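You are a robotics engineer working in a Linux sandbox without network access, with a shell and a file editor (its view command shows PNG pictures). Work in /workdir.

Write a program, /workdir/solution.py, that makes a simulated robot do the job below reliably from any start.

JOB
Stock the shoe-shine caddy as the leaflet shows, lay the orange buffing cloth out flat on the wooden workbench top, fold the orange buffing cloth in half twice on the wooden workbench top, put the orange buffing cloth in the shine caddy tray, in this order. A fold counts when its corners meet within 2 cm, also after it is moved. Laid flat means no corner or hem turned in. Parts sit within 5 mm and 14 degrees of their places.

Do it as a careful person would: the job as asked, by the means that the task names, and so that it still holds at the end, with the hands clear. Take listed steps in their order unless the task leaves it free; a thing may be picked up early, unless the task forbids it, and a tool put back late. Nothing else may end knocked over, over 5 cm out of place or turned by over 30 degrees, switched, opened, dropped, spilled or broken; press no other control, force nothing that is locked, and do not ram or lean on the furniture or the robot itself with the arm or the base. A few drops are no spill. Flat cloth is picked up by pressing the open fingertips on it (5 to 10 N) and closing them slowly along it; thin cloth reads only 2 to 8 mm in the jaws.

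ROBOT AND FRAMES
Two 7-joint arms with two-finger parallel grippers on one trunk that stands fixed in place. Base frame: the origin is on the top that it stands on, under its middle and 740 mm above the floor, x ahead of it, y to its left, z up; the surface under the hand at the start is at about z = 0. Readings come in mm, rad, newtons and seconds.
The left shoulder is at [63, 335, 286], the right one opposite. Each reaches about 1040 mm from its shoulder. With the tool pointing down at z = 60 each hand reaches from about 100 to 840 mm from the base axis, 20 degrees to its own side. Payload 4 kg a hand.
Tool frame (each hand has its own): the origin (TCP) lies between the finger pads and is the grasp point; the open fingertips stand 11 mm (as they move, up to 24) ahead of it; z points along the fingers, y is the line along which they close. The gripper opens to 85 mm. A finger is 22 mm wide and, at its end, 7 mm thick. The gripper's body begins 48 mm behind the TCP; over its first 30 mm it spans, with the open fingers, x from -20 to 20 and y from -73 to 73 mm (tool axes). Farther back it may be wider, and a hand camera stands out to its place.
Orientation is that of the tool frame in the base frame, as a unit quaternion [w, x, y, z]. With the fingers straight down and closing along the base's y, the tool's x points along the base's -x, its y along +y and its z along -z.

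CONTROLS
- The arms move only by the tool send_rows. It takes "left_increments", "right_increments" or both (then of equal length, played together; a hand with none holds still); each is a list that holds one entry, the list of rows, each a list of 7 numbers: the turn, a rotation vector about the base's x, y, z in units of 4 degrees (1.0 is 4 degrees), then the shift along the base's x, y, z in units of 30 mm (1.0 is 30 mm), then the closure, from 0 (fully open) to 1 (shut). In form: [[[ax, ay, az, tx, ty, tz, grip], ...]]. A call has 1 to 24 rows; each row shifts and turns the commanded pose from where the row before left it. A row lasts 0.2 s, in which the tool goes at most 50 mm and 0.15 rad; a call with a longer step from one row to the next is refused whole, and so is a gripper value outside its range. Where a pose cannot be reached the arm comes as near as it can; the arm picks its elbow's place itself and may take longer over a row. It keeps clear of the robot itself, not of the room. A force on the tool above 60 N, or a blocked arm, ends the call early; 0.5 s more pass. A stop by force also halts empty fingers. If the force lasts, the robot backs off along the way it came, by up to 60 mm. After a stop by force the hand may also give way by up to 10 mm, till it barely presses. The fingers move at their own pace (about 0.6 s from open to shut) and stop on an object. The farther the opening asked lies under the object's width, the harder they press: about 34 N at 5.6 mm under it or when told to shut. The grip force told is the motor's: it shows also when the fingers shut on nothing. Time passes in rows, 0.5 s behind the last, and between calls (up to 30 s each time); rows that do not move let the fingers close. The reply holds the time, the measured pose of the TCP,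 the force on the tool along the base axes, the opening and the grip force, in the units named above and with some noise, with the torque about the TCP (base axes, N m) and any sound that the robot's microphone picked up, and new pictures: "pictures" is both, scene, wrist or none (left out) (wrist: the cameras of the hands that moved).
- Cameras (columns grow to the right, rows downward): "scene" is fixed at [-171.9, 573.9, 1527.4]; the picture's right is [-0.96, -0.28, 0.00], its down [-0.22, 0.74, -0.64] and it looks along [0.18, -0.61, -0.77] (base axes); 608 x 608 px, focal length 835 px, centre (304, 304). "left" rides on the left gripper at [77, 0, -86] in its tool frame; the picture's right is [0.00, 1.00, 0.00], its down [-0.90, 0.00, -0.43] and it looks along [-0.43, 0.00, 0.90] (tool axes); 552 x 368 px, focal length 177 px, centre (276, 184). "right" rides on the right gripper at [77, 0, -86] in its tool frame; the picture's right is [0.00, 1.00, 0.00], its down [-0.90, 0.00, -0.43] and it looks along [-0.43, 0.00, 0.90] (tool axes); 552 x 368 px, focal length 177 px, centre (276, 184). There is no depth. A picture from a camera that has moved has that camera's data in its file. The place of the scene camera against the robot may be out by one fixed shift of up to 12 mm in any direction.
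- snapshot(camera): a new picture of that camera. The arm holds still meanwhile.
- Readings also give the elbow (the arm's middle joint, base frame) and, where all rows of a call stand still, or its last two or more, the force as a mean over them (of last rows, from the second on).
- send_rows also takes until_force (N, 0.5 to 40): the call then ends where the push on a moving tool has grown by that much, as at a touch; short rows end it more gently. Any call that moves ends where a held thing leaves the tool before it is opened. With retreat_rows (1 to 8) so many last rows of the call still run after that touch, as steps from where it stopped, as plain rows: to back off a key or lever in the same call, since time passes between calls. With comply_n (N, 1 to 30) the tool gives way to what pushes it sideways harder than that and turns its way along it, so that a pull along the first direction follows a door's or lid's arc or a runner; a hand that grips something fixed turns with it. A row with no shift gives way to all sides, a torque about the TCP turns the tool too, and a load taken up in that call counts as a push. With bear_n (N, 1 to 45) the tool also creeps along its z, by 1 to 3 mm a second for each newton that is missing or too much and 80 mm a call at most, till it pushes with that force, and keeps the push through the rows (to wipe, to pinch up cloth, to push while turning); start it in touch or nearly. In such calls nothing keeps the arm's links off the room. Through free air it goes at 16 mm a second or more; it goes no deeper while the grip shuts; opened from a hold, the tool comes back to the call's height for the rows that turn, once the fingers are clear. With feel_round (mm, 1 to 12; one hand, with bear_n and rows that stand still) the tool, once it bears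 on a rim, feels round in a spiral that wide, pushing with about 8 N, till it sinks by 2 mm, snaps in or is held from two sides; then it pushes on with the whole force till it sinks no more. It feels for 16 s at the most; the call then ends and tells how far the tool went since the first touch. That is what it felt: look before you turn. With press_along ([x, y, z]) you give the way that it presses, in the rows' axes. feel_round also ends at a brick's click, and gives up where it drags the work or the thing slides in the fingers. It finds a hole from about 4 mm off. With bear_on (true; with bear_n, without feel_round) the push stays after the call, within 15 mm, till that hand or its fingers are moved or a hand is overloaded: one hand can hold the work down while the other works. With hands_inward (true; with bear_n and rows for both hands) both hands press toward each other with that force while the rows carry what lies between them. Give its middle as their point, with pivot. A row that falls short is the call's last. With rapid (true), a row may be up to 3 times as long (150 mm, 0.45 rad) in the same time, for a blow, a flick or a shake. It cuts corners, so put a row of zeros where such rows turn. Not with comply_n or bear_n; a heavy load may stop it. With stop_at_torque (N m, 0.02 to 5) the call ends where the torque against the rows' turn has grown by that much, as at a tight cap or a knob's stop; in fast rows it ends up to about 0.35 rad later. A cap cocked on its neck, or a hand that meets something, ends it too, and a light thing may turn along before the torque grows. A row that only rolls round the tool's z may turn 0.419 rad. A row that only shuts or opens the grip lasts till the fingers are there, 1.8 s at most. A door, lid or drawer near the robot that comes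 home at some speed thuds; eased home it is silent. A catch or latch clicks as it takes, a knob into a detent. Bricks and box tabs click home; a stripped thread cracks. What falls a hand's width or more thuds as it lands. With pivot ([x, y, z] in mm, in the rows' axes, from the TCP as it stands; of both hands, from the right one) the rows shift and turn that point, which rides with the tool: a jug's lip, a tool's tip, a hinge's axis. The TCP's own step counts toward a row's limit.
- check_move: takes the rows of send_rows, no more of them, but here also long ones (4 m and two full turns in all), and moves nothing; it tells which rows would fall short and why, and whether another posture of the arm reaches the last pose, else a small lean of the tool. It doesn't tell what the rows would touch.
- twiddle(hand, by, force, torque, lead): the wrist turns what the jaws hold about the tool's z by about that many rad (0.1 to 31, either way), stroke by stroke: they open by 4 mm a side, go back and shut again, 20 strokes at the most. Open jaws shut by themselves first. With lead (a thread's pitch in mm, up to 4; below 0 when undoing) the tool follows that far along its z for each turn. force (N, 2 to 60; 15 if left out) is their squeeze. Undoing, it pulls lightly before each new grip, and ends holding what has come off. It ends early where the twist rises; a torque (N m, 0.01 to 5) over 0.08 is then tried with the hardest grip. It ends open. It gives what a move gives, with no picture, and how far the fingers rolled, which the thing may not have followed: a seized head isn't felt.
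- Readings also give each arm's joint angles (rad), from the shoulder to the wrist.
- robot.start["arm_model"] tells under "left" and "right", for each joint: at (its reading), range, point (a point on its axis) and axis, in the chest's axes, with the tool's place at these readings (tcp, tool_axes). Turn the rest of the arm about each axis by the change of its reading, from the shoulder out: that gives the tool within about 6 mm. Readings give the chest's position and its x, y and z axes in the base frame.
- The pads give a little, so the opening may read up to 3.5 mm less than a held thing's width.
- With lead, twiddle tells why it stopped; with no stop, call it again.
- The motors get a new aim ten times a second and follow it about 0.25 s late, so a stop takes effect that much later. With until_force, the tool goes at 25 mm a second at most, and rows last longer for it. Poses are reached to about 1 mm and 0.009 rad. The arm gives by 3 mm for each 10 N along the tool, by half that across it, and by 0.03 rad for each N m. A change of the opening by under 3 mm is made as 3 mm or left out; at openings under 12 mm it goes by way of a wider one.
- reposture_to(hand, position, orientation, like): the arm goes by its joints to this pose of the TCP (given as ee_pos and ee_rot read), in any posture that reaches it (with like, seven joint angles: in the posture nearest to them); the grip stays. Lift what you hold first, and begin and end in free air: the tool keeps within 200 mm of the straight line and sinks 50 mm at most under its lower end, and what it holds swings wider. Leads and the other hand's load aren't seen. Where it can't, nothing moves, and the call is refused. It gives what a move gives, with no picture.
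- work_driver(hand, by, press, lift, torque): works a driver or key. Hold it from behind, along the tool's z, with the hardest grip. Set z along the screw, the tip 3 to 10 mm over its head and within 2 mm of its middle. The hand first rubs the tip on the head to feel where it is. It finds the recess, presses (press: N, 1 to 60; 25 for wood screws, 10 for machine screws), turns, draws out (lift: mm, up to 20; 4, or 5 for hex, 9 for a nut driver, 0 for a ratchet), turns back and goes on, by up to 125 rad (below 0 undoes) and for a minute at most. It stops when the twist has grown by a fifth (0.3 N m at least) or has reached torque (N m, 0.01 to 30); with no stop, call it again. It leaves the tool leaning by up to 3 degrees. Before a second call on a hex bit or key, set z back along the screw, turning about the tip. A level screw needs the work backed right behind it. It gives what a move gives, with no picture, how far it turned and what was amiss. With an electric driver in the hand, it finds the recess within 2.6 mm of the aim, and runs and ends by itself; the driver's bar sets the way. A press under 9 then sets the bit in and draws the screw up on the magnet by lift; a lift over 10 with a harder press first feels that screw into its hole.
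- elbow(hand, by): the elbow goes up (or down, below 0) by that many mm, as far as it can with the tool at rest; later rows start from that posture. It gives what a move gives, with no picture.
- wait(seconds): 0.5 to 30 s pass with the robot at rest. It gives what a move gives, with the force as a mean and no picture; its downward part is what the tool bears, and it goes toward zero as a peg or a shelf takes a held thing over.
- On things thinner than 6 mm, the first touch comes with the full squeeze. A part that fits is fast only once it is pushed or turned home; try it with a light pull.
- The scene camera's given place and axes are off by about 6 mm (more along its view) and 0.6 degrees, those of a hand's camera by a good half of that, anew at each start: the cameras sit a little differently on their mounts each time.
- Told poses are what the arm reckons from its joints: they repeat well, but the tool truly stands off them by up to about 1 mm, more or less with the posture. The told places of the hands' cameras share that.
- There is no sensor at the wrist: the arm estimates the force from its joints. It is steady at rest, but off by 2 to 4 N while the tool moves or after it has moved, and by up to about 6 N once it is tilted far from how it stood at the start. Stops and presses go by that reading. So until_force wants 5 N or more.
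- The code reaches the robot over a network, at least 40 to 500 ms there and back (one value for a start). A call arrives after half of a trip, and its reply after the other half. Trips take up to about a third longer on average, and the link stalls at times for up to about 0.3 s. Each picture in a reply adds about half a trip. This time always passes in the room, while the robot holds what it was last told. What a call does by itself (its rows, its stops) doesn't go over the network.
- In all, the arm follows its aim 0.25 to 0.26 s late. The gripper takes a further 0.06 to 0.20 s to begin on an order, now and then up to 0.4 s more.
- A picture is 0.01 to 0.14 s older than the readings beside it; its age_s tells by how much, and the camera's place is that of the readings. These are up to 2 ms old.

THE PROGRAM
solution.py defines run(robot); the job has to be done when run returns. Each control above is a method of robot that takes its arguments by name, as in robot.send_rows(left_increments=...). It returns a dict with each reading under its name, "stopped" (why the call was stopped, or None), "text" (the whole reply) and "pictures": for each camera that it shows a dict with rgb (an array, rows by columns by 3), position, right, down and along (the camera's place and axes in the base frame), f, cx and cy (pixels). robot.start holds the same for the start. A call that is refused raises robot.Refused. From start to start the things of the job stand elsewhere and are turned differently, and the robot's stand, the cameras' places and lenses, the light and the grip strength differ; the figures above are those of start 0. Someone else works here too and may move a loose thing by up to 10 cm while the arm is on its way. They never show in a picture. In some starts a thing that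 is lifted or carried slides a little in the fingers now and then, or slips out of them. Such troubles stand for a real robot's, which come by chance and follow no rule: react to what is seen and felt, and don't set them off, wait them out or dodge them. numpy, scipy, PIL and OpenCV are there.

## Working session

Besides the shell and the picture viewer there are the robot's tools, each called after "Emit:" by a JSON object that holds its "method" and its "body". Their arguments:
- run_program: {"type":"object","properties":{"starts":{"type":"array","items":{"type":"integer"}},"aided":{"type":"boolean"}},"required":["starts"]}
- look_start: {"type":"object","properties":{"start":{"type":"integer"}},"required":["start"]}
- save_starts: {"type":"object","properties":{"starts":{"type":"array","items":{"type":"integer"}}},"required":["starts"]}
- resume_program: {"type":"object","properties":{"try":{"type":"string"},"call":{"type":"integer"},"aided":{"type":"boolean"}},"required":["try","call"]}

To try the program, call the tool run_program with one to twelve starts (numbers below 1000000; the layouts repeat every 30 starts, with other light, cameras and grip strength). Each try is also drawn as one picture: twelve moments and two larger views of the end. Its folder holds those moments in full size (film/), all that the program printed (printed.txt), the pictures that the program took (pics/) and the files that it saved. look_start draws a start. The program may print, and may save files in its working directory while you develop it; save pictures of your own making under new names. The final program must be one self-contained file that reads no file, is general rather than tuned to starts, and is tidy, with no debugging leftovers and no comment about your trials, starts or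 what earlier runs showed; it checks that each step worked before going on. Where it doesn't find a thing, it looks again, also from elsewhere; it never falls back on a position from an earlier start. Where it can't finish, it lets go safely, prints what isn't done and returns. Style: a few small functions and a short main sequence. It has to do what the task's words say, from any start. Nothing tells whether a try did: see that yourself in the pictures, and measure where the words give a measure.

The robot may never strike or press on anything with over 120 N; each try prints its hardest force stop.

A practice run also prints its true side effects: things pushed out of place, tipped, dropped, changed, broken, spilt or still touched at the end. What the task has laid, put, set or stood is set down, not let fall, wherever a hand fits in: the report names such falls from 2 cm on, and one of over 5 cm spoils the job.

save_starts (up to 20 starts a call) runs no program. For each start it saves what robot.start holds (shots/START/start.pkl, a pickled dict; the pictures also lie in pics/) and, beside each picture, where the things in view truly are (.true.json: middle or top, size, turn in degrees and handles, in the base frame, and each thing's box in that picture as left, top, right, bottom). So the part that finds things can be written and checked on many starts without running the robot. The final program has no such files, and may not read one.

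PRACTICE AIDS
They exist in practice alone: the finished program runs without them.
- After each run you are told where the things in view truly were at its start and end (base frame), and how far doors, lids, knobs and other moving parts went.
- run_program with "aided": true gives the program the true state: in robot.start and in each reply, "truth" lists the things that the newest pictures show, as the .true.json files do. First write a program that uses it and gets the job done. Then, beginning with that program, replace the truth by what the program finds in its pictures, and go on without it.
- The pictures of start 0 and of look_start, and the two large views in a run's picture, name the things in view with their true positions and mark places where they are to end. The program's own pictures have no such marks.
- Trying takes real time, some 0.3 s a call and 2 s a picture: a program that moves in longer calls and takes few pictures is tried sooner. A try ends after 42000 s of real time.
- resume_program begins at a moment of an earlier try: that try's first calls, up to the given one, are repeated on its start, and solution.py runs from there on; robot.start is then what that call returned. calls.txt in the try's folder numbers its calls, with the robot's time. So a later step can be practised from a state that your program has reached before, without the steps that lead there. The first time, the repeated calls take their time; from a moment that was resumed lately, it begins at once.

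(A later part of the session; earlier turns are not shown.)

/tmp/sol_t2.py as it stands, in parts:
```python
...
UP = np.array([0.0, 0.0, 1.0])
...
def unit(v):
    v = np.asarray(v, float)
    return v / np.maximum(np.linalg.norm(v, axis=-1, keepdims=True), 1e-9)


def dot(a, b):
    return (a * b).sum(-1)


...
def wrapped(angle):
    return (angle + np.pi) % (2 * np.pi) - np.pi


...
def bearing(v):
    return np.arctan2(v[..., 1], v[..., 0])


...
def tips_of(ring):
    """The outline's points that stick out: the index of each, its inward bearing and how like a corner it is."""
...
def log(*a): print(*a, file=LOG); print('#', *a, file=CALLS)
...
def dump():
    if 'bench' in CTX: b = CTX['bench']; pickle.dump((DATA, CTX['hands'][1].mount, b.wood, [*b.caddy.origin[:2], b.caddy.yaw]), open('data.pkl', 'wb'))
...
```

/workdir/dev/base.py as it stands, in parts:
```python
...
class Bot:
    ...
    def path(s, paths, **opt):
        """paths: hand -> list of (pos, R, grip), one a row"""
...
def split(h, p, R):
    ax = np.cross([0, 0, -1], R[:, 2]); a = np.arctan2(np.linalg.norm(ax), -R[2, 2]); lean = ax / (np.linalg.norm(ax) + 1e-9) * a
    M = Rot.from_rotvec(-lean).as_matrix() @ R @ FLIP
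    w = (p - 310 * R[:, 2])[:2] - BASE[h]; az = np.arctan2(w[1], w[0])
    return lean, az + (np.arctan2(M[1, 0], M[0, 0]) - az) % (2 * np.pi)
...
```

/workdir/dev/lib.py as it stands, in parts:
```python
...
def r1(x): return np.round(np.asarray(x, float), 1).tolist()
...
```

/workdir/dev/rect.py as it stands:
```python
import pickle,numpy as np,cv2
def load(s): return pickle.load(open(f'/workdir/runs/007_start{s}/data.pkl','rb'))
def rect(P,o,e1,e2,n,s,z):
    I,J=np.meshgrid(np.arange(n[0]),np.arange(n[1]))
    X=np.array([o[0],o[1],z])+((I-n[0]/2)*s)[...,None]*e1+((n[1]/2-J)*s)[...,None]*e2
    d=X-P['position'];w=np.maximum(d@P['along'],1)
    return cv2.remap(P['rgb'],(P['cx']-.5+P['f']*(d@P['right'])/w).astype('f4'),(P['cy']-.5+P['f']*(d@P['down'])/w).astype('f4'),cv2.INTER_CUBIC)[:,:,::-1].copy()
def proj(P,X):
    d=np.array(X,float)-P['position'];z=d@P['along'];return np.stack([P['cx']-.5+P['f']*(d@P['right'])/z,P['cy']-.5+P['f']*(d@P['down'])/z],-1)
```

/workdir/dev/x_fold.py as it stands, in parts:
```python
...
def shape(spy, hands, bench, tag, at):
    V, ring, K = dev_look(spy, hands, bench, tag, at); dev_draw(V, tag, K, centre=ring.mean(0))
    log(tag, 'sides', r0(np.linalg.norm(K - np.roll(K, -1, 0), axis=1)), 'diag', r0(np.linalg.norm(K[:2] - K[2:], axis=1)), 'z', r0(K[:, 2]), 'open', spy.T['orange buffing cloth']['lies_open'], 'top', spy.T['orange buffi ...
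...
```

View /workdir/view/a.jpg

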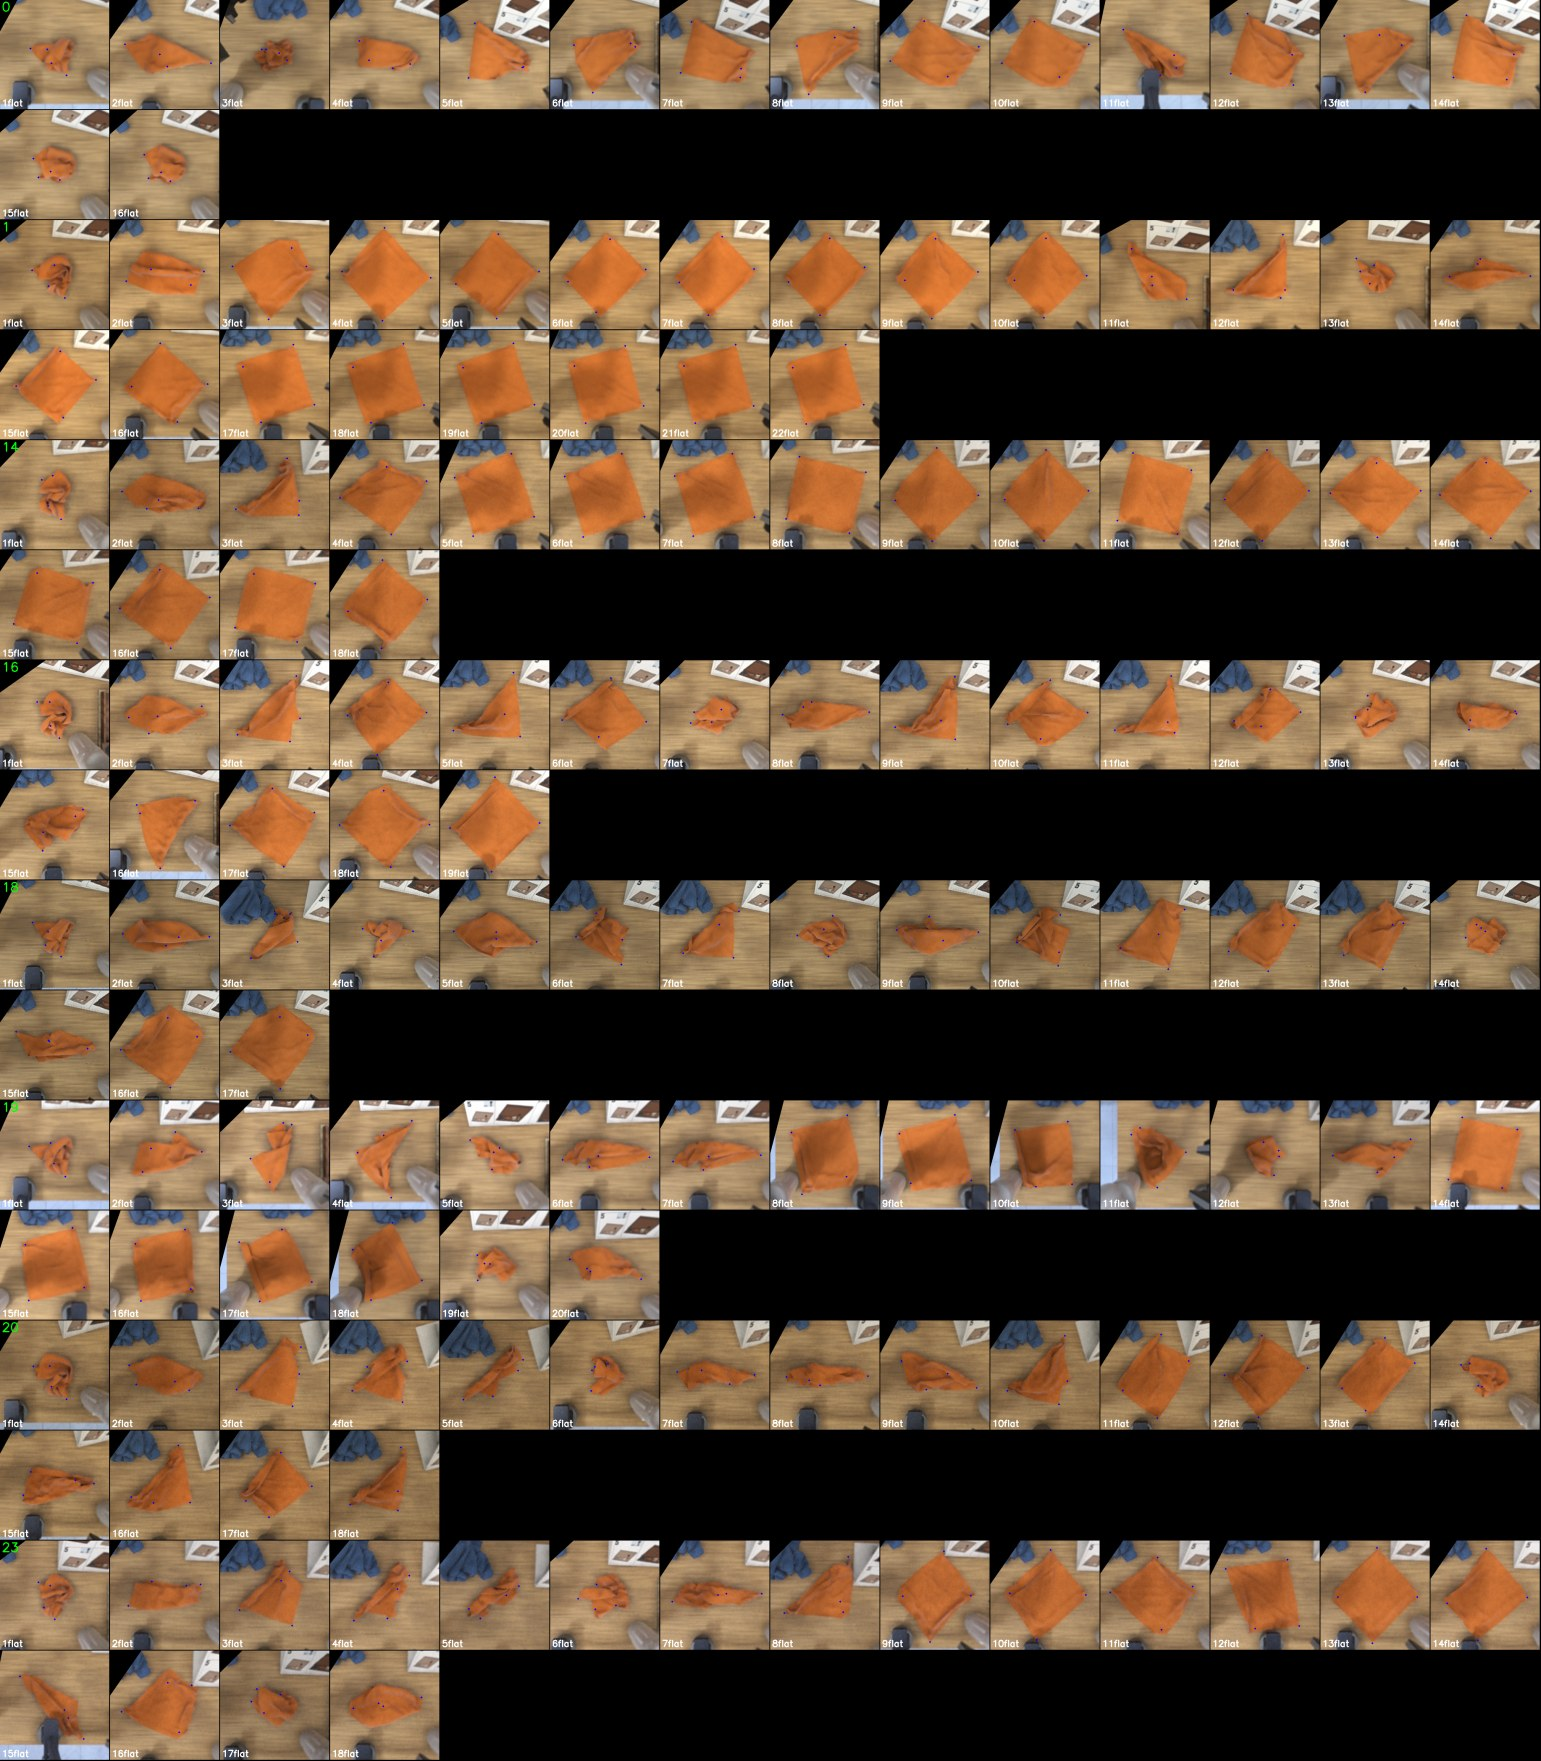

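```bash
cd /workdir && grep -n "^def \|^class " dev/old_p5c.py | tr '\n' ' '; sed -n '/^def tips_of/,/^def side_of/p;/^def trailing/,/^def tracks_to/p;/^def lay_down/,/^def fold_once/p' dev/old_p5c.py
```

```text
9:def cloth_outline(view, bench): 23:def area_of(ring): 27:def tips_of(ring): 40:def side_of(ring, a, b, reach): 50:class Sheet: 76:def find_cloth(hands, bench, guess): 95:class Pinch: 106:class Carry: 126:def pinch_poses(hand, pinch, yaws, solids): 137:def holds_for(hand, pinch, track, solids, other=None): 161:def carries_for(hands, pinches, tracks, solids): 181:def touches_for(hands, pinches, solids): 185:def ease_of(hands, choices, solids): 190:def lanes_on(bench, length, width): 210:def trailing(hang, drag=0): 216:def tracks_to(lane, pinches, laying, span): 231:def carries_to(lanes, hands, pinches, laying, span, solids): 243:def get_ready(hands, carries): 256:def holds_cloth(hand): 260:def pinch_up(carry): 271:def let_go(hands, solids, opening=36): 277:def tauten(carry, slack): 286:def lay_down(carry, solids, slack=0): 302:def fold_line(corners, way): 311:def spreading_lanes(hands, bench): 321:def spreads_for(hands, bench, lanes, tips, last): 340:def drags_for(hands, bench, tips): 351:def tug(hands, bench, a, b): 369:def flatten(hands, bench, sheet): 396:def fold_once(hands, bench, sheet): 413:def reach_of_ends(hand, bench, along): 423:def fold_again(hands, bench, sheet, to_crease): 450:def put_in_tray(hands, bench, sheet, to_crease): def tips_of(ring):
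    """The outline's points that stick out: where each is, its inward bearing and how like a corner it is."""
    def opening(near, far):
        ahead, behind = np.roll(ring, -far, 0) - np.roll(ring, -near, 0), np.roll(ring, far, 0) - np.roll(ring, near, 0)
        return np.arctan2(np.cross(ahead, behind)[:, 2], (ahead * behind).sum(1)) % (2 * np.pi), ahead

    sharp = opening(0, 12)[0]
    (short, ahead), (long, _) = opening(4, 16), opening(4, 36)
    picks = np.flatnonzero((sharp == ndimage.minimum_filter1d(sharp, 21, mode='wrap')) & (sharp < 2.6))
    likeness = np.exp(-((short - np.pi / 2) / 0.45) ** 2) * (0.5 + 0.5 * np.exp(-((long - np.pi / 2) / 0.3) ** 2))
    return [(ring[k], bearing(ahead[k]) + short[k] / 2, likeness[k] + 0.3 * (np.pi - sharp[k])) for k in picks]


def side_of(ring, a, b, reach):
def trailing(hang, drag=0):
    """The way, in a lane's frame, that lays hanging cloth out flat. Its hem touches down at a glancing angle."""
    path = [[-hang - 95, 0, hang + 18], [-hang - 15, 0, hang - 15], [-0.5 * hang - 15, 0, 0.45 * hang], [-25, 0, 22]]
    return np.r_[np.subtract(path, [drag, 0, 0]), [[0, 0, 7]]]


def tracks_to(lane, pinches, laying, span):
def lay_down(carry, solids, slack=0):
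    """From the pinch on: lifts the cloth, lets it come to rest, lays it and lets go. Returns whether it stayed in hand."""
    hands = list(carry.poses)
    done = all(holds_cloth(hand) for hand in hands) and move(*carry.rest(2)[:4], step=24)
    if done and slack:
        tauten(carry, slack)
    done = (done and move(carry.at(5)) and grip(hands, 0, rows=5)
            and move(carry.at(6), step=12) and move(*carry.rest(7), step=18))
    if not done and any(holds_cloth(hand) and hand.pos[2] > 70 for hand in hands):
        move(carry.rest(2)[-2], carry.rest(2)[-1], step=24)
    let_go(hands, solids)
    return done


# ---------------------------------------------------------------- spreading, folding and putting away

def fold_line(corners, way):
    """The pinches at the two ends of the line along which a flat cloth is folded, to be laid along that way."""
    k = ((corners + np.roll(corners, -1, 0)) @ way).argmax()
    ahead_right, ahead_left, back_left, back_right = np.roll(corners, -k, 0)
    back = FOLD_BIAS * unit(back_left + back_right - ahead_left - ahead_right)
    left, right = (ahead_left + back_left) / 2 + back, (ahead_right + back_right) / 2 + back
    return [Pinch(left, bearing(right - left), 14, 36), Pinch(right, bearing(left - right), 14, 36)]


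def spreading_lanes(hands, bench):
    """The lanes in which the whole cloth has room, and in which both hands can then reach a fold line."""
    found = []
    for merit, lane in lanes_on(bench, CLOTH + 6, CLOTH + 6):
        corners = lane.world(CLOTH / 2 * np.array([[0, -1, 0], [0, 1, 0], [-2, 1, 0], [-2, -1, 0]]))
        ease = ease_of(hands, [fold_line(corners, way) for way in lane.axes.T[:2]], bench.solids)
        found.append((merit + 0.4 * ease, Frame(*lane.world([-17, 0, 0])[:2], lane.yaw)))
    return [lane for lane in sorted(found, key=lambda lane: -lane[0])[:24] if lane[0] > -np.inf]


def spreads_for(hands, bench, lanes, tips, last):
    """The ways to hang the cloth up by two tips, best by two next corners, that were not the last ones held."""
    def worth(pair):
        span = np.linalg.norm(pair[0][0] - pair[1][0])
        again = sum(np.linalg.norm((tip[0] - point)[:2]) < 60 for tip in pair for point in last)
        return pair[0][2] + pair[1][2] + min(span, 270) / 150 - max(span - 320, 0) / 50 - 0.4 * again ** 2

    found = []
    for pair in sorted(combinations(tips, 2), key=worth, reverse=True)[:5]:
        pinches = [Pinch(point, inward, 24, 44, np.pi / 4, (-0.5, 0.5)) for point, inward, _ in pair]
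        span = np.linalg.norm(pinches[0].point - pinches[1].point)
        if span > 120 and not (found and 100 * worth(pair) + 230 < max(carry.merit for carry in found)):
            for carry in carries_to(lanes, hands, pinches, trailing(280), 250, bench.solids):
                carry.merit, carry.slack, carry.worth = carry.merit + 100 * worth(pair), 295 - min(span, 238), worth(pair)
                carry.widen(min(span, 238) - 250, 3)
                found.append(carry)
    return found


def drags_for(hands, bench, tips):
    """The ways to lift a heap by one tip and trail it out."""
    path = np.array([[-390, 0, 390], [-350, 0, 350], [-210, 0, 200], [-30, 0, 25], [0, 0, 7]])
    lanes, found = sorted(lanes_on(bench, 400, 200), key=lambda lane: -lane[0])[:16], []
    for point, inward, likeness in sorted(tips, key=lambda tip: -tip[2])[:3]:
        for carry in carries_to(lanes, hands, [Pinch(point, inward, 26, 44, 0, (-0.8, 0.8))], path, 0, bench.solids):
            carry.merit += 100 * likeness + 40 * abs(np.sin(carry.lane.yaw))
            found.append(carry)
    return found


def tug(hands, bench, a, b):
    """Sets the shut fingertips on two corners and strokes outward, which draws the pleats between them out."""
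    for inset in (38, 60, 85):
        spots = [Pinch(p, bearing(q - p), inset, 0, leeway=np.array([1, -1, 2]) * np.pi / 4) for p, q in ((a, b), (b, a))]
        carry = get_ready(hands, touches_for(hands, spots, bench.solids))
        if carry:
            pair = list(carry.poses)
            for hand in pair:
                hand.opening = 0
            if move(carry.at(1, up=60)) and move(carry.at(1, up=4), step=20):
                grip(pair, 0, rows=4, bear_n=6)
                move({hand: (hand.pos - 16 * heading(spot.inward), hand.rot) for hand, spot in zip(pair, spots)},
                     step=2.5, bear_n=6)
            shift(pair, UP * 30, step=8)
            move(carry.at(0))
            return


def flatten(hands, bench, sheet):
    """Spreads and smooths the cloth till its outline is that of the whole square."""
    lanes, last, smoothed = spreading_lanes(hands, bench), [], False
    for _ in range(14):
        note('flat', sheet)
        if smoothed and sheet.is_flat():
            return sheet
        smoothed, place = not smoothed and sheet.is_flat(2.5), sheet.middle
        if smoothed:
            for ends in sorted([sheet.corners[::2], sheet.corners[1::2]], key=lambda ends: np.linalg.norm(ends[0] - ends[1])):
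                tug(hands, bench, *ends)
        else:
            tips = tips_of(sheet.ring)
            spreads = spreads_for(hands, bench, lanes, tips, last) if sheet.share > 0.29 else []
            carry = get_ready(hands, [carry for carry in spreads if carry.worth > 1.8])
            carry = carry or get_ready(hands, drags_for(hands, bench, tips))
            if not carry:
                raise Unfinished('no edge of the cloth is within reach')
            pinch_up(carry)
            note('carry', carry)
            lay_down(carry, bench.solids, carry.slack)
            last = [pos for pos, _ in carry.at(-1).values()] if len(carry.poses) == 2 else []
            place = carry.lane.world([-CLOTH / 2, 0, 0])
        sheet = find_cloth(hands, bench, place)
    raise Unfinished('the cloth does not lie flat')


def fold_once(hands, bench, sheet):
```

```bash
cd /workdir; cat > dev/a_tips.py <<'E'
import sys; sys.path.insert(0,'/workdir/dev')
from lib import *
R=[]
for f in sorted(glob.glob('/workdir/runs/039_*/data.pkl')+glob.glob('/workdir/runs/04[1-9]_*/data.pkl')):
    D=pickle.load(open(f,'rb'))[0]
    R+=[dict(ring=d['ring'],K=d['K'],open=d['open'],f=f.split('/')[-2],n=i) for i,d in enumerate([d for d in D if 'ring' in d]) if d['tag']=='flat']
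pickle.dump(R,open('/tmp/rings.pkl','wb'))
print(len(R))
X=[];Y=[]
for r in R:
    ring=r['ring']
    def opening(near, far):
        ahead, behind = np.roll(ring, -far, 0) - np.roll(ring, -near, 0), np.roll(ring, far, 0) - np.roll(ring, near, 0)
        return np.arctan2(np.cross(ahead, behind)[:, 2], dot(ahead, behind)) % (2 * np.pi)
    O=[opening(*a) for a in ((0,4),(0,7),(0,12),(3,10),(4,16),(10,22),(4,36),(20,40))]
    for k,b,l in tips_of(ring):
        X.append([l]+[o[k] for o in O]);Y.append(np.linalg.norm((r['K']-ring[k])[:,:2],axis=1).min())
X=np.array(X);Y=np.array(Y);T=Y<12
print(len(Y),T.mean(),np.histogram(Y,[0,4,8,12,16,20,30,40,60,400])[0])
for lo,hi in zip([0,.1,.3,.5,.7,.8,.9,.95],[.1,.3,.5,.7,.8,.9,.95,1.01]):
    m=(X[:,0]>=lo)&(X[:,0]<hi);print('like',lo,m.sum(),T[m].mean().round(2),(Y[m]<35).mean().round(2))
for j in range(1,9):
    b=np.radians([0,50,65,75,85,95,105,115,130,200]);i=np.digitize(X[:,j],b)
    print(j,[(int((i==k).sum()),round(float(T[i==k].mean()),2)) if (i==k).any() else 0 for k in range(1,10)])
E
python3 dev/a_tips.py
```

```text
415
2470 0.32955465587044536 [203 455 156 104  56 206 245 427 618]
like 0 1001 0.14 0.32
like 0.1 288 0.25 0.47
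like 0.3 275 0.35 0.61
like 0.5 240 0.41 0.63
like 0.7 124 0.46 0.69
like 0.8 162 0.57 0.78
like 0.9 131 0.61 0.79
like 0.95 249 0.73 0.82
1 [0, 0, (6, 0.33), (6, 0.5), (22, 0.45), (63, 0.56), (125, 0.65), (517, 0.65), (1731, 0.2)]
2 [(4, 0.75), (15, 0.6), (30, 0.6), (66, 0.53), (90, 0.63), (188, 0.66), (435, 0.64), (534, 0.38), (1108, 0.08)]
3 [(26, 0.65), (61, 0.66), (50, 0.74), (100, 0.6), (200, 0.55), (458, 0.6), (361, 0.49), (351, 0.18), (863, 0.04)]
4 [(93, 0.65), (85, 0.66), (118, 0.58), (198, 0.56), (416, 0.58), (344, 0.5), (192, 0.21), (339, 0.13), (684, 0.02)]
5 [(101, 0.7), (88, 0.65), (117, 0.54), (211, 0.53), (460, 0.62), (275, 0.46), (195, 0.19), (267, 0.12), (755, 0.04)]
6 [(92, 0.73), (87, 0.53), (88, 0.53), (206, 0.54), (402, 0.62), (269, 0.45), (189, 0.29), (271, 0.17), (810, 0.08)]
7 [(83, 0.72), (106, 0.57), (90, 0.53), (162, 0.47), (499, 0.62), (323, 0.38), (247, 0.21), (344, 0.12), (606, 0.07)]
8 [(163, 0.51), (136, 0.38), (116, 0.41), (181, 0.43), (506, 0.59), (323, 0.37), (255, 0.18), (251, 0.12), (494, 0.12)]
```

```bash
cd /workdir && cat > dev/a_tips2.py <<'E'
import sys; sys.path.insert(0,'/workdir/dev')
from lib import *
from scipy.optimize import minimize
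R=pickle.load(open('/tmp/rings.pkl','rb'))
def fit(X,T):
    X=np.c_[np.ones(len(X)),X];f=lambda w:(np.logaddexp(0,-(X@w)*(2*T-1)).mean()+1e-4*w[1:]@w[1:])
    r=minimize(f,np.zeros(X.shape[1]));return r.x,r.fun
X=[];Y=[]
S=((0,3),(0,4),(0,5),(0,7),(0,12),(4,16),(4,36))
for r in R:
    ring=r['ring']
    def opening(near, far):
        ahead, behind = np.roll(ring, -far, 0) - np.roll(ring, -near, 0), np.roll(ring, far, 0) - np.roll(ring, near, 0)
        return np.arctan2(np.cross(ahead, behind)[:, 2], dot(ahead, behind)) % (2 * np.pi)
    O=[ndimage.minimum_filter1d(opening(*a),7,mode='wrap') if a[0]==0 else opening(*a) for a in S]
    for k,b,l in tips_of(ring):
        X.append([o[k] for o in O]+[l]);Y.append(np.linalg.norm((r['K']-ring[k])[:,:2],axis=1).min())
X=np.array(X);Y=np.array(Y);T=(Y<15)*1.
for c in [(i,) for i in range(8)]+[(0,4),(1,4),(2,4),(1,7),(2,7),(3,7),(1,4,7),(1,5),(1,5,6),tuple(range(8))]:
    w,f=fit(X[:,c],T);print(c,round(f,3),r1(w))
w,_=fit(X[:,(1,4,7)],T);P=1/(1+np.exp(-np.c_[np.ones(len(X)),X[:,(1,4,7)]]@w))
print([(int(m.sum()),T[m].mean().round(2)) for m in [(P>a)&(P<=a+.1) for a in np.arange(0,1,.1)]])
E
python3 dev/a_tips2.py; grep -n "PLAN" dev/p*.py | head -5; sed -n '/^class View/,/^def fit_edges/p' dev/p1_view.py
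```

```text
(0,) 0.552 [9.1, -3.9]
(1,) 0.541 [7.8, -3.6]
(2,) 0.532 [7.1, -3.4]
(3,) 0.52 [6.4, -3.3]
(4,) 0.501 [5.7, -3.2]
(5,) 0.51 [3.9, -2.4]
(6,) 0.539 [3.4, -2.2]
(7,) 0.566 [-1.6, 2.5]
(0, 4) 0.5 [6.6, -0.6, -2.9]
(1, 4) 0.499 [6.5, -0.6, -2.8]
(2, 4) 0.499 [6.3, -0.6, -2.8]
(1, 7) 0.498 [5.6, -3.0, 2.0]
(2, 7) 0.492 [5.0, -2.9, 1.9]
(3, 7) 0.485 [4.4, -2.8, 1.8]
(1, 4, 7) 0.475 [4.8, -0.8, -2.2, 1.6]
(1, 5) 0.495 [6.9, -1.8, -1.8]
(1, 5, 6) 0.486 [7.7, -1.9, -1.1, -1.0]
(0, 1, 2, 3, 4, 5, 6, 7) 0.467 [5.1, 0.9, -0.9, -1.5, 0.3, -0.9, -0.3, -0.8, 1.4]
[(757, np.float64(0.04)), (254, np.float64(0.15)), (138, np.float64(0.25)), (137, np.float64(0.32)), (204, np.float64(0.46)), (273, np.float64(0.63)), (388, np.float64(0.67)), (244, np.float64(0.72)), (68, np.float64(0.65)), (7, np.float64(0.71))]
dev/p3_find.py:37:PLAN = Plan(2.0, (-150, -1150), (1120, 1650))
dev/p3_find.py:94:    brown = pooled(views, [coloured(view, wood, 'brown') for view in views], PLAN.points + UP * 30)
dev/p3_find.py:96:    if not 0.6 < patch.sum() * PLAN.cell ** 2 / (224 * 292) < 1.5:
dev/p3_find.py:98:    a, b, c, _ = cv2.boxPoints(cv2.minAreaRect(PLAN.points[patch][:, :2].astype(np.float32)))
dev/p3_find.py:108:    foot = PLAN.points[::3, ::3][abs(cv2.blur(pooled(views, whites, PLAN.points), (7, 7)) - 0.5)[::3, ::3] < 0.3]
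class View:
    """A hand camera's picture. The mount is the camera's shift and turn against its told place."""

    def __init__(self, picture, pos, rot, gap, mount):
        self.picture, self.pos, self.rot, self.gap, self.f = picture, pos, rot, gap, picture['f']
        self.middle = np.array([picture['cx'], picture['cy']]) - 0.5
        self.remount(mount)
        self.tones, self.edges = tones(picture['rgb']), edge_image(picture['rgb'])
        self.lines = cv2.GaussianBlur(cv2.morphologyEx(self.edges[..., 1], cv2.MORPH_TOPHAT, np.ones((7, 7))), (0, 0), 0.5)
        self.free = np.zeros(self.tones.shape[:2], np.float32)
        self.free[3:int(self.project(pos + rot @ [23, 0, -48])[1]), 3:-3] = 1
        finger = [(x * half, gap / 2 + y, z) for x in (-1, 1) for half, ys, z in
                  ((12, (-1, 9), tip_ahead(gap) + 1), (14, (-2, 18), tip_ahead(gap) - 36), (20, (-15, 40), -50)) for y in ys]
        for side in (-1, 1):
            corners = self.project(pos + np.multiply(finger, [1, side, 1]) @ rot.T)
            cv2.fillConvexPoly(self.free, cv2.convexHull(corners.round().astype(np.int32)), 0)

    def remount(self, mount):
        told = np.array([self.picture[name] for name in ('right', 'down', 'along')], float)
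        self.axes, self.eye = turn(mount[3:]) @ told, self.picture['position'] + mount[:3] @ told

    def project(self, points):
        d = (np.asarray(points, float) - self.eye) @ self.axes.T
        return self.middle + self.f * d[..., :2] / np.maximum(d[..., 2:], 1.0)

    def at(self, image, points):
        return sample(image, self.project(points))

    def sees(self, points):
        return self.at(self.free, points) > 0.9

    def drawn(self, edges, shown=True):
        """The pixels of edge points and of their neighbours along the edge, and which of them can be seen."""
        return self.project(np.stack([edges[:, 0], edges[:, 0] + edges[:, 1]], 1)), self.sees(edges[:, 0]) & shown


def sample(image, pixels):
    """The image's values at the pixels (any array of column, row pairs); zero outside it."""
    flat = np.asarray(pixels, np.float32).reshape(-1, 2)
    padded = np.resize(flat, (len(flat) // 1024 + 1, 1024, 2))
    values = cv2.remap(image, padded, None, cv2.INTER_LINEAR)
    return values.reshape(-1, *image.shape[2:])[:len(flat)].reshape(pixels.shape[:-1] + image.shape[2:])


def line(a, b, count):
    """Points along a straight edge, each with its direction."""
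    a, b = np.array(a, float), np.array(b, float)
    share = (np.arange(count)[:, None] + 0.5) / count
    return np.stack([a + share * (b - a), np.tile(unit(b - a), (count, 1))], 1)


def circle(centre, radius, count):
    """Points round a level circle, each with its direction."""
    angle = np.arange(count) * 2 * np.pi / count
    out = np.stack([np.cos(angle), np.sin(angle), 0 * angle], 1)
    return np.stack([centre + radius * out, np.cross(UP, out)], 1)


def placed(edges, axes, origin):
    moved = edges @ axes.T
    moved[:, 0] += origin
    return moved


def nearest_edges(image, pixels, normals, reach):
    """How far along each normal the clearest edge lies (in a grey image: the clearest line), and how strong it is."""
    steps = np.arange(-reach - 1, reach + 1.01, 0.5)
    along = normals[:, ::-1] * [1, -1]
    lines = pixels[:, None] + steps[:, None] * normals[:, None]
    profile = sum(sample(image, lines + side * along[:, None]) for side in (-1, 0, 1)) / 3
    slope = profile[:, 1:-1] if image.ndim == 2 else np.linalg.norm(profile[:, 2:] - profile[:, :-2], axis=-1)
    peak = (slope[:, 1:-1] >= slope[:, :-2]) & (slope[:, 1:-1] >= slope[:, 2:])
    merit = slope[:, 1:-1] * peak * np.exp(-0.7 * (steps[2:-2] / reach) ** 2)
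    rows, best = np.arange(len(pixels)), merit.argmax(1) + 1
    before, top, after = slope[rows, best - 1], slope[rows, best], slope[rows, best + 1]
    shift = np.clip(0.25 * (before - after) / np.minimum(before - 2 * top + after, -1e-6), -0.5, 0.5)
    return steps[best + 1] + shift, top * (merit.max(1) > 0)


def fit_edges(outline, guess, spread, images, reaches):
```

```bash
cd /workdir && cat > dev/a_tips3.py <<'E'
import sys; sys.path.insert(0,'/workdir/dev')
from lib import *
from scipy.optimize import minimize
R=pickle.load(open('/tmp/rings.pkl','rb'))
def fit(X,T):
    X=np.c_[np.ones(len(X)),X];f=lambda w:((T*np.logaddexp(0,-X@w)+(1-T)*np.logaddexp(0,X@w)).mean()+1e-5*w[1:]@w[1:])
    r=minimize(f,np.zeros(X.shape[1]));return r.x,r.fun
X=[];Y=[];G=[]
for g,r in enumerate(R):
    ring=r['ring']
    def opening(near, far):
        ahead, behind = np.roll(ring, -far, 0) - np.roll(ring, -near, 0), np.roll(ring, far, 0) - np.roll(ring, near, 0)
        return np.arctan2(np.cross(ahead, behind)[:, 2], dot(ahead, behind)) % (2 * np.pi)
    sharp=opening(0,12);fine=ndimage.minimum_filter1d(opening(0,5),7,mode='wrap')
    for (i,bi,li),(j,bj,lj) in permutations(tips_of(ring),2):
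        n=(j-i)%len(ring)
        if n>len(ring)/2: continue
        pts=np.roll(ring,-i,0)[:n+1];L=np.linalg.norm(pts[-1]-pts[0])
        if L<130: continue
        depth=(pts-pts[0])@np.cross(UP,unit(pts[-1]-pts[0]))
        d=[np.linalg.norm((r['K']-ring[k])[:,:2],axis=1) for k in (i,j)]
        y=max(np.prod([np.interp(d[0][a],[15,50],[1,0]),np.interp(d[1][b],[15,50],[1,0])]) for a in range(4) for b in ((a+1)%4,(a-1)%4))
        al=bearing(pts[-1]-pts[0])
        X.append([max(sharp[i],1.6)+max(sharp[j],1.6),li+lj,min(L,290)/100,max(L-315,0)/100,min(depth.max(),60)/30,min(-depth.min(),60)/30,np.log(np.ptp(depth)+3),fine[i]+fine[j],abs(wrapped(bi-al)-.785)+abs(wrapped(al+np.pi-bj)-.785),((ring-pts[0])@np.cross(UP,unit(pts[-1]-pts[0]))).max()/100]);Y.append(y);G.append(g)
X=np.array(X);Y=np.array(Y);G=np.array(G);O=np.array([r['open'] for r in R])
for c in [(0,2,3),(0,2,3,6),(0,1,2,3,6),(0,2,3,4,5),(0,2,3,4),(0,1,2,3,4),(1,2,3,4,7),(0,2,3,4,9),(0,2,3,4,8),tuple(range(10))]:
    w,f=fit(X[:,c],Y);P=np.c_[np.ones(len(X)),X[:,c]]@w
    out=[]
    for lo,hi in ((0,.3),(.3,.45),(.45,.6),(.6,.75),(.75,.9),(.9,1.1)):
        gs=[g for g in np.unique(G) if lo<=O[g]<hi];out.append((round(np.mean([Y[G==g][P[G==g].argmax()] for g in gs]),2).item(),round(np.mean([Y[G==g].max() for g in gs]),2).item()))
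    print(c,round(f,3),r1(w),out)
E
python3 dev/a_tips3.py
```

```text
(0, 2, 3) 0.354 [4.9, -2.1, 0.9, -16.9] [(0.1, 0.42), (0.33, 0.68), (0.32, 0.64), (0.47, 0.78), (0.69, 0.92), (0.99, 1.0)]
(0, 2, 3, 6) 0.325 [5.9, -1.7, 1.2, -13.2, -1.0] [(0.09, 0.42), (0.33, 0.68), (0.4, 0.64), (0.46, 0.78), (0.74, 0.92), (1.0, 1.0)]
(0, 1, 2, 3, 6) 0.324 [5.0, -1.6, 0.3, 1.2, -13.0, -0.9] [(0.08, 0.42), (0.33, 0.68), (0.39, 0.64), (0.49, 0.78), (0.76, 0.92), (1.0, 1.0)]
(0, 2, 3, 4, 5) 0.324 [3.1, -1.6, 1.3, -13.8, -0.5, -1.2] [(0.11, 0.42), (0.32, 0.68), (0.4, 0.64), (0.5, 0.78), (0.77, 0.92), (1.0, 1.0)]
(0, 2, 3, 4) 0.354 [4.7, -2.1, 1.0, -16.9, 0.1] [(0.09, 0.42), (0.32, 0.68), (0.32, 0.64), (0.47, 0.78), (0.69, 0.92), (0.99, 1.0)]
(0, 1, 2, 3, 4) 0.347 [2.1, -1.6, 0.8, 0.9, -16.3, 0.3] [(0.13, 0.42), (0.34, 0.68), (0.32, 0.64), (0.46, 0.78), (0.73, 0.92), (0.99, 1.0)]
(1, 2, 3, 4, 7) 0.353 [0.1, 1.3, 0.9, -16.3, 0.5, -1.1] [(0.12, 0.42), (0.32, 0.68), (0.31, 0.64), (0.52, 0.78), (0.74, 0.92), (0.99, 1.0)]
(0, 2, 3, 4, 9) 0.317 [0.5, -1.9, 1.1, -13.6, 0.1, 1.4] [(0.12, 0.42), (0.4, 0.68), (0.39, 0.64), (0.43, 0.78), (0.68, 0.92), (0.98, 1.0)]
(0, 2, 3, 4, 8) 0.34 [4.7, -1.9, 0.9, -14.7, 0.3, -1.1] [(0.08, 0.42), (0.36, 0.68), (0.37, 0.64), (0.49, 0.78), (0.69, 0.92), (1.0, 1.0)]
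(0, 1, 2, 3, 4, 5, 6, 7, 8, 9) 0.311 [1.1, -1.6, 0.1, 1.3, -12.5, 0.2, -0.3, -0.4, -0.0, 0.2, 1.0] [(0.1, 0.42), (0.38, 0.68), (0.42, 0.64), (0.45, 0.78), (0.75, 0.92), (1.0, 1.0)]
```

```bash
cd /workdir && awk '/^# 6 flat/,/^# 8 flat/' runs/041_start8/moves.txt | sed 's/ q\[[^]]*\]//g' | cut -c1-190; grep -h '!' runs/041_*/log.txt | cut -c1-140 | sed 's/^ *! [0-9.]* //' | sed 's/[0-9]\+/N/g' | sort | uniq -c | sort -rn | head
```

```text
# 6 flat t421 share 0.87 sides [292, 314, 250, 299] blunt 33 rag 24 | open 0.9 top 27 [198, 288, 293, 291] [1, 7, 1, 1]
192 424.6 swing<get_ready repo   r[303.0, -281.7, 333.7] F[0, -1, 2] g36.4
193 429.3 swing<get_ready repo   l[317.5, -138.7, 332.9] F[-1, 1, 1] g35.7
194 429.3 can_move<get_ready chec  
195 431.9 press_on<pinch_up send   l[313.7, -123.1, 104.9] F[0, 1, 2] g35.7 r[307.3, -293.8, 105.4] F[-1, 0, 1] g36.4
196 433.6 press_on<pinch_up send   l[312.9, -123.8, 29.4] F[-2, 0, 0] g35.7 r[306.6, -294.4, 31.6] F[-1, -1, 2] g36.4
197 435.3 press_on<pinch_up send {'bear_n': 8}  l[313.0, -124.2, 24.8] F[-2, 1, 9] g36.0 r[305.7, -294.1, 27.2] F[-1, 0, 2] g36.4
198 437.4 pinch_up<lay_down send {'bear_n': 8}  l[313.2, -141.2, 25.7] F[1, 3, 6] g2.4 r[306.8, -277.1, 27.2] F[-1, -3, 8] g2.4
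199 438.8 pinch_up<lay_down send   l[312.3, -141.8, 34.9] F[0, 0, -1] g2.4 r[306.7, -275.1, 39.3] F[0, -1, 1] g2.4
200 438.8 look<note snap {'camera': 'right'} 
#   carry t439 rl lane [-330, 104] -90 m 491 ear 75 gaps [2.4, 2.4]
201 445.2 lay_down<flatten send   l[582.5, -136.9, 345.8] F[-1, 1, -1] g2.4 r[580.9, -274.8, 346.3] F[1, 0, 0] g2.0
202 446.6 lay_down<flatten send   l[633.0, -136.4, 341.9] F[0, 0, 0] g2.4 r[633.1, -273.7, 341.4] F[-1, -2, 0] g2.0
203 449.0 tauten<lay_down send {'until_force': 7}  l[631.8, -124.7, 342.0] F[1, -6, 1] g2.4 r[633.1, -285.4, 340.9] F[0, 4, 0] g2.0
204 450.1 lay_down<flatten send   l[633.5, -125.6, 340.9] F[1, -4, 1] g2.4 r[633.6, -285.1, 341.0] F[0, 3, 0] g2.0
205 452.1 lay_down<flatten send   l[633.5, -125.3, 341.0] F[1, -4, 1] g2.4 r[633.4, -284.7, 341.9] F[0, 3, 0] g2.0
206 452.1 look<note snap {'camera': 'right'} 
207 455.1 lay_down<flatten send   l[564.3, -126.6, 314.3] F[2, -3, 0] g2.4 r[569.0, -285.9, 314.1] F[0, 3, 0] g2.0
208 461.0 lay_down<flatten send   l[279.8, -126.7, 47.5] F[1, -1, 2] g2.4 r[276.6, -282.4, 49.1] F[1, 0, 1] g2.0
209 462.3 lay_down<flatten send   l[253.8, -127.3, 32.9] F[1, -1, 1] g2.4 r[261.1, -283.5, 31.4] F[1, 0, 0] g2.0
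210 462.3 look<note snap {'camera': 'right'} 
211 464.5 lay_down<flatten send   l[253.8, -110.0, 31.6] F[0, -3, 0] g36.4 r[260.4, -301.2, 29.4] F[1, 1, 4] g36.0
212 466.3 lay_down<flatten send   l[254.2, -109.5, 67.3] F[0, 0, -1] g36.4 r[260.2, -301.4, 64.3] F[0, -1, 1] g36.0
213 466.3 look<note snap {'camera': 'right'} 
214 468.5 smooth_held_hem<flatten send   l[254.3, -109.5, 67.3] F[1, 0, -1] g0.0 r[260.1, -301.4, 64.2] F[0, -1, 1] g0.0
215 470.4 smooth_held_hem<flatten send   l[253.2, -101.0, 29.3] F[0, 1, 1] g0.0 r[260.9, -310.3, 27.8] F[1, 0, 7] g0.0
216 472.2 smooth_held_hem<flatten send {'bear_n': 5}  l[252.1, -101.5, 26.1] F[0, 1, 2] g0.0 r[261.0, -310.4, 27.8] F[0, 0, 6] g0.0
217 475.8 stroke_apart<smooth_held_hem send {'bear_n': 5}  l[250.7, -66.9, 26.0] F[0, -5, 7] g0.0 r[261.7, -347.3, 27.9] F[-1, 3, 6] g0.0
218 477.5 stroke_apart<smooth_held_hem send   l[250.1, -64.3, 52.5] F[-1, -2, -2] g0.0 r[262.1, -347.6, 56.3] F[0, 2, 2] g0.0
219 479.9 rise<flatten send   l[250.1, -63.7, 310.2] F[0, 0, -1] g0.0 r[261.1, -347.7, 310.2] F[-1, 0, 2] g0.0
220 484.4 swing<stand_by repo   l[59.5, 15.3, 430.4] F[1, -1, 0] g0.0
221 486.8 swing<find_cloth repo   r[345.5, -225.2, 440.1] F[0, 0, 0] g0.0
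222 486.8 look<find_cloth snap {'camera': 'right'} 
# 7 flat t487 share 0.83 sides [228, 313, 273, 309] blunt 25 rag 20 | open 0.85 top 22 [233, 287, 195, 306] [1, 2, 1, 1]
223 490.2 swing<get_ready repo   r[540.0, -245.9, 333.4] F[0, 0, 1] g0.0
224 496.8 swing<get_ready repo   l[514.1, -102.3, 334.4] F[0, -1, 0] g0.0
225 496.8 can_move<get_ready chec  
226 499.7 press_on<pinch_up send   l[510.5, -90.3, 104.0] F[1, 1, 0] g36.0 r[542.1, -257.8, 104.4] F[0, 0, 1] g36.0
227 501.5 press_on<pinch_up send   l[511.3, -90.7, 28.4] F[1, 1, 1] g36.0 r[543.4, -257.3, 29.0] F[0, 1, 2] g36.0
228 503.2 press_on<pinch_up send {'bear_n': 8}  l[511.2, -91.2, 24.8] F[0, 1, 8] g36.0 r[543.3, -257.8, 24.8] F[-1, 1, 6] g36.0
229 505.4 pinch_up<lay_down send {'bear_n': 8}  l[515.2, -108.0, 26.0] F[0, 3, 8] g2.0 r[541.4, -241.2, 26.4] F[0, -2, 8] g7.1
230 507.2 pinch_up<lay_down send   l[513.0, -107.4, 34.0] F[0, 0, 0] g2.0 r[537.5, -239.1, 36.0] F[-1, 0, 2] g2.0
231 507.2 look<note snap {'camera': 'right'} 
#   carry t507 lr lane [-330, 444] 90 m 442 ear 0 gaps [2.0, 2.0]
232 513.6 lay_down<flatten send   l[262.8, -131.4, 354.9] F[1, 1, 0] g2.0 r[265.3, -266.8, 354.1] F[0, -1, 2] g2.0
233 515.2 lay_down<flatten send   l[193.1, -138.1, 351.1] F[2, 0, 0] g2.0 r[192.6, -271.8, 350.7] F[1, -1, 1] g2.0
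234 517.6 tauten<lay_down send {'until_force': 7}  l[193.0, -124.1, 351.3] F[1, -2, 0] g2.0 r[193.4, -285.9, 351.5] F[0, 1, 2] g2.0
235 518.8 lay_down<flatten send   l[193.0, -124.2, 349.6] F[1, -1, 0] g2.0 r[192.8, -284.8, 349.7] F[0, 1, 2] g2.0
236 521.0 lay_down<flatten send   l[192.9, -124.2, 349.8] F[1, -1, 0] g2.0 r[192.5, -285.7, 349.7] F[1, 1, 3] g2.0
237 521.0 look<note snap {'camera': 'right'} 
238 523.7 lay_down<flatten send   l[269.1, -125.2, 319.9] F[0, -1, 0] g2.0 r[263.4, -288.0, 320.6] F[0, 0, 2] g2.0
239 529.6 lay_down<flatten send   l[564.8, -122.7, 50.7] F[0, 0, 0] g2.0 r[563.8, -287.2, 48.8] F[0, 0, 2] g2.0
240 530.9 lay_down<flatten send   l[589.4, -122.0, 32.7] F[-1, -1, 2] g2.0 r[589.3, -287.6, 33.1] F[0, -1, 2] g2.0
241 530.9 look<note snap {'camera': 'right'} 
242 533.1 lay_down<flatten send   l[589.4, -104.9, 29.3] F[1, 0, 2] g36.4 r[589.7, -306.0, 29.2] F[1, 0, 0] g36.4
243 534.7 lay_down<flatten send   l[589.0, -104.6, 65.0] F[0, 0, 0] g36.4 r[589.1, -305.8, 65.7] F[1, 0, 0] g36.4
244 534.7 look<note snap {'camera': 'right'} 
245 538.4 rise<flatten send   l[589.6, -104.5, 307.5] F[1, 0, 0] g36.4 r[588.9, -306.0, 309.5] F[1, 0, 0] g36.4
246 544.8 swing<stand_by repo   l[59.8, 14.8, 429.8] F[1, -1, 0] g36.4
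247 547.1 swing<find_cloth repo   r[379.9, -223.9, 439.7] F[0, -2, 0] g36.4
248 547.1 look<find_cloth snap {'camera': 'right'} 
# 8 flat t547 share 0.85 sides [310, 256, 305, 277] blunt 55 rag 40 | open 0.86 top 27 [208, 276, 277, 309] [2, 20, 1, 1]
     10 stopped in row N (right hand): the held thing left the tool; the commanded pose is now the measured one
      5 right hand short: row N (row N: joint N at its end (N is at the shoulder); short by N.N mm and N.N rad)
      4 the left upper arm leant on something, up to N N
      4 stopped in row N (left hand): the held thing left the tool; the commanded pose is now the measured one
      3   ! refused reposture_to it found no way there; nothing moved
      1 stopped in row N (left hand): the arm was blocked (upper arm on something outside); the commanded pose is now the measured one
```

```bash
cd /workdir && awk '/^# leaflet 56/,/^# leaflet 140/' runs/041_start0/moves.txt | sed 's/ q\[[^]]*\]//g' | cut -c1-170; grep -h leaflet runs/041_start{3,5,8,14,26,2,12,22}/log.txt | cut -c1-90
```

```text
# leaflet 56 seen (477, -375, -105) expected (479, -377, -105) true [479, -377] -105.0
32 58.7 travel<slide_leaflet send   r[365.6, -222.7, 400.0] F[1, -1, 0] g63.9
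33 64.1 swing<travel repo   r[582.8, -142.0, 309.3] F[0, -2, 2] g63.9
34 65.8 travel<slide_leaflet send   r[583.1, -143.6, 110.5] F[1, -1, 2] g64.4
35 65.8 can_move<slide_leaflet chec  
36 68.5 slide_leaflet<run send   r[569.5, -189.9, 25.9] F[0, 0, 2] g63.9
37 70.2 slide_leaflet<run send {'bear_n': 13}  r[570.1, -190.2, 23.3] F[-1, -2, 12] g65.3
38 74.5 slide_leaflet<run send   r[534.1, -498.8, 23.8] F[2, 5, 13] g61.2
39 76.6 slide_leaflet<run send   r[535.0, -498.7, 24.7] F[0, 0, 0] g70.0
40 77.5 slide_leaflet<run send   r[529.4, -503.2, 29.2] F[2, -1, 0] g70.0
41 79.0 slide_leaflet<run send   r[529.7, -478.1, 72.4] F[0, 0, 1] g70.0
42 80.5 slide_leaflet<run send   r[529.3, -453.4, 117.2] F[1, -1, -1] g70.0
43 82.4 rise<slide_leaflet send   r[529.1, -453.7, 310.1] F[0, 1, 2] g70.0
44 83.5 travel<look_from send   r[529.2, -453.4, 309.8] F[0, 0, 2] g84.8
45 86.6 swing<travel repo   r[340.0, -585.3, 400.0] F[0, -1, 1] g84.8
46 87.5 travel<look_from send   r[341.4, -583.8, 399.7] F[0, 0, 1] g84.8
47 87.5 look<look_from snap {'camera': 'right'} 
# leaflet 88 seen (417, -670, -93) expected (490, -705, -90) true [418, -673] -93.0
48 89.5 travel<slide_leaflet send   r[341.2, -583.9, 399.7] F[0, 0, 1] g63.9
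49 92.6 swing<travel repo   r[470.4, -420.6, 309.8] F[0, -1, 1] g63.9
50 94.3 travel<slide_leaflet send   r[469.7, -420.6, 109.4] F[0, -1, 1] g63.9
51 94.3 can_move<slide_leaflet chec  
52 97.0 slide_leaflet<run send   r[467.7, -471.5, 26.8] F[-1, 0, 1] g63.9
53 98.8 slide_leaflet<run send {'bear_n': 13}  r[468.2, -471.5, 23.3] F[-1, 0, 13] g64.8
54 100.9 slide_leaflet<run send   r[530.9, -502.4, 23.0] F[-1, 0, 11] g65.3
55 102.8 slide_leaflet<run send   r[530.4, -502.2, 23.2] F[0, -1, 1] g70.4
56 103.8 slide_leaflet<run send   r[530.2, -503.4, 30.6] F[0, -1, 0] g70.4
57 105.2 slide_leaflet<run send   r[530.6, -477.6, 74.4] F[0, -1, 1] g70.4
58 106.8 slide_leaflet<run send   r[531.2, -452.4, 118.1] F[0, 0, 1] g70.4
59 108.6 rise<slide_leaflet send   r[530.5, -453.7, 310.0] F[0, -1, 1] g70.4
60 109.7 travel<look_from send   r[530.6, -453.6, 309.6] F[0, -1, 1] g85.2
61 112.8 swing<travel repo   r[340.2, -585.1, 400.6] F[1, -1, 2] g85.2
62 113.7 travel<look_from send   r[340.5, -584.8, 399.5] F[0, -1, 1] g85.2
63 113.7 look<look_from snap {'camera': 'right'} 
# leaflet 114 seen (458, -697, -97) expected (490, -705, -90) true [460, -700] -96.0
64 115.8 travel<slide_leaflet send   r[341.5, -584.5, 399.2] F[-1, 1, 1] g64.4
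65 118.9 swing<travel repo   r[529.2, -452.2, 309.6] F[0, -1, 1] g64.4
66 120.6 travel<slide_leaflet send   r[529.4, -451.9, 109.7] F[1, -1, 1] g64.4
67 120.6 can_move<slide_leaflet chec  
68 123.3 slide_leaflet<run send   r[523.2, -503.5, 26.5] F[0, -1, 2] g64.4
69 125.7 slide_leaflet<run send {'bear_n': 13}  r[524.2, -502.9, 24.1] F[-1, 0, 13] g62.1
70 127.1 slide_leaflet<run send   r[530.7, -502.3, 23.9] F[-2, 0, 13] g61.2
71 128.6 slide_leaflet<run send   r[530.5, -502.0, 23.8] F[0, -2, 0] g70.0
72 129.5 slide_leaflet<run send   r[529.6, -503.6, 29.0] F[0, 0, 1] g70.0
73 131.0 slide_leaflet<run send   r[529.4, -478.3, 73.9] F[0, -1, 1] g70.0
74 132.5 slide_leaflet<run send   r[530.3, -453.8, 118.1] F[2, -1, 1] g70.0
75 134.2 rise<slide_leaflet send   r[529.7, -454.3, 310.1] F[0, 0, 1] g70.0
76 135.5 travel<look_from send   r[530.0, -454.2, 309.8] F[0, 0, 1] g85.2
77 138.7 swing<travel repo   r[340.3, -584.8, 400.2] F[0, -1, 3] g85.2
78 139.6 travel<look_from send   r[340.5, -584.7, 400.0] F[0, -1, 3] g85.2
79 139.6 look<look_from snap {'camera': 'right'} 
# leaflet 140 seen (458, -697, -97) expected (490, -705, -90) true [460, -700] -96.0
leaflet 55 seen (439, -396, -91) expected (441, -397, -90) true [442, -398] -90.0
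leaflet 83 seen (482, -701, -92) expected (490, -706, -90) true [485, -702] -92.0
leaflet 65 seen (489, -364, -79) expected (490, -364, -79) true [492, -365] -79.0
leaflet 97 seen (506, -701, -89) expected (490, -705, -90) true [509, -702] -88.0
leaflet 69 seen (426, -288, -90) expected (428, -289, -90) true [429, -290] -90.0
leaflet 103 seen (475, -550, -91) expected (468, -559, -90) true [478, -552] -90.0
leaflet 135 seen (489, -696, -91) expected (490, -705, -90) true [492, -698] -91.0
leaflet 64 seen (490, -370, -86) expected (493, -370, -85) true [494, -370] -85.0
leaflet 99 seen (491, -696, -91) expected (490, -706, -90) true [495, -696] -90.0
leaflet 57 seen (428, -252, -94) expected (429, -253, -93) true [430, -253] -93.0
leaflet 86 seen (465, -543, -96) expected (472, -569, -91) true [468, -545] -96.0
leaflet 112 seen (479, -698, -93) expected (490, -705, -90) true [482, -700] -92.0
leaflet 58 seen (512, -211, -31) expected (513, -210, -30) true [514, -210] -30.0
leaflet 87 seen (775, -432, -45) expected (774, -434, -45) true [778, -431] -44.0
leaflet 56 seen (438, -166, -46) expected (439, -165, -45) true [441, -165] -46.0
leaflet 91 seen (502, -213, -46) expected (506, -220, -46) true [505, -212] -46.0
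leaflet 121 seen (758, -442, -49) expected (774, -435, -45) true [761, -441] -49.0
leaflet 54 seen (434, -164, -51) expected (435, -163, -50) true [437, -163] -50.0
leaflet 80 seen (510, -224, -50) expected (519, -232, -49) true [513, -223] -49.0
leaflet 107 seen (763, -439, -48) expected (775, -436, -45) true [766, -436] -47.0
```

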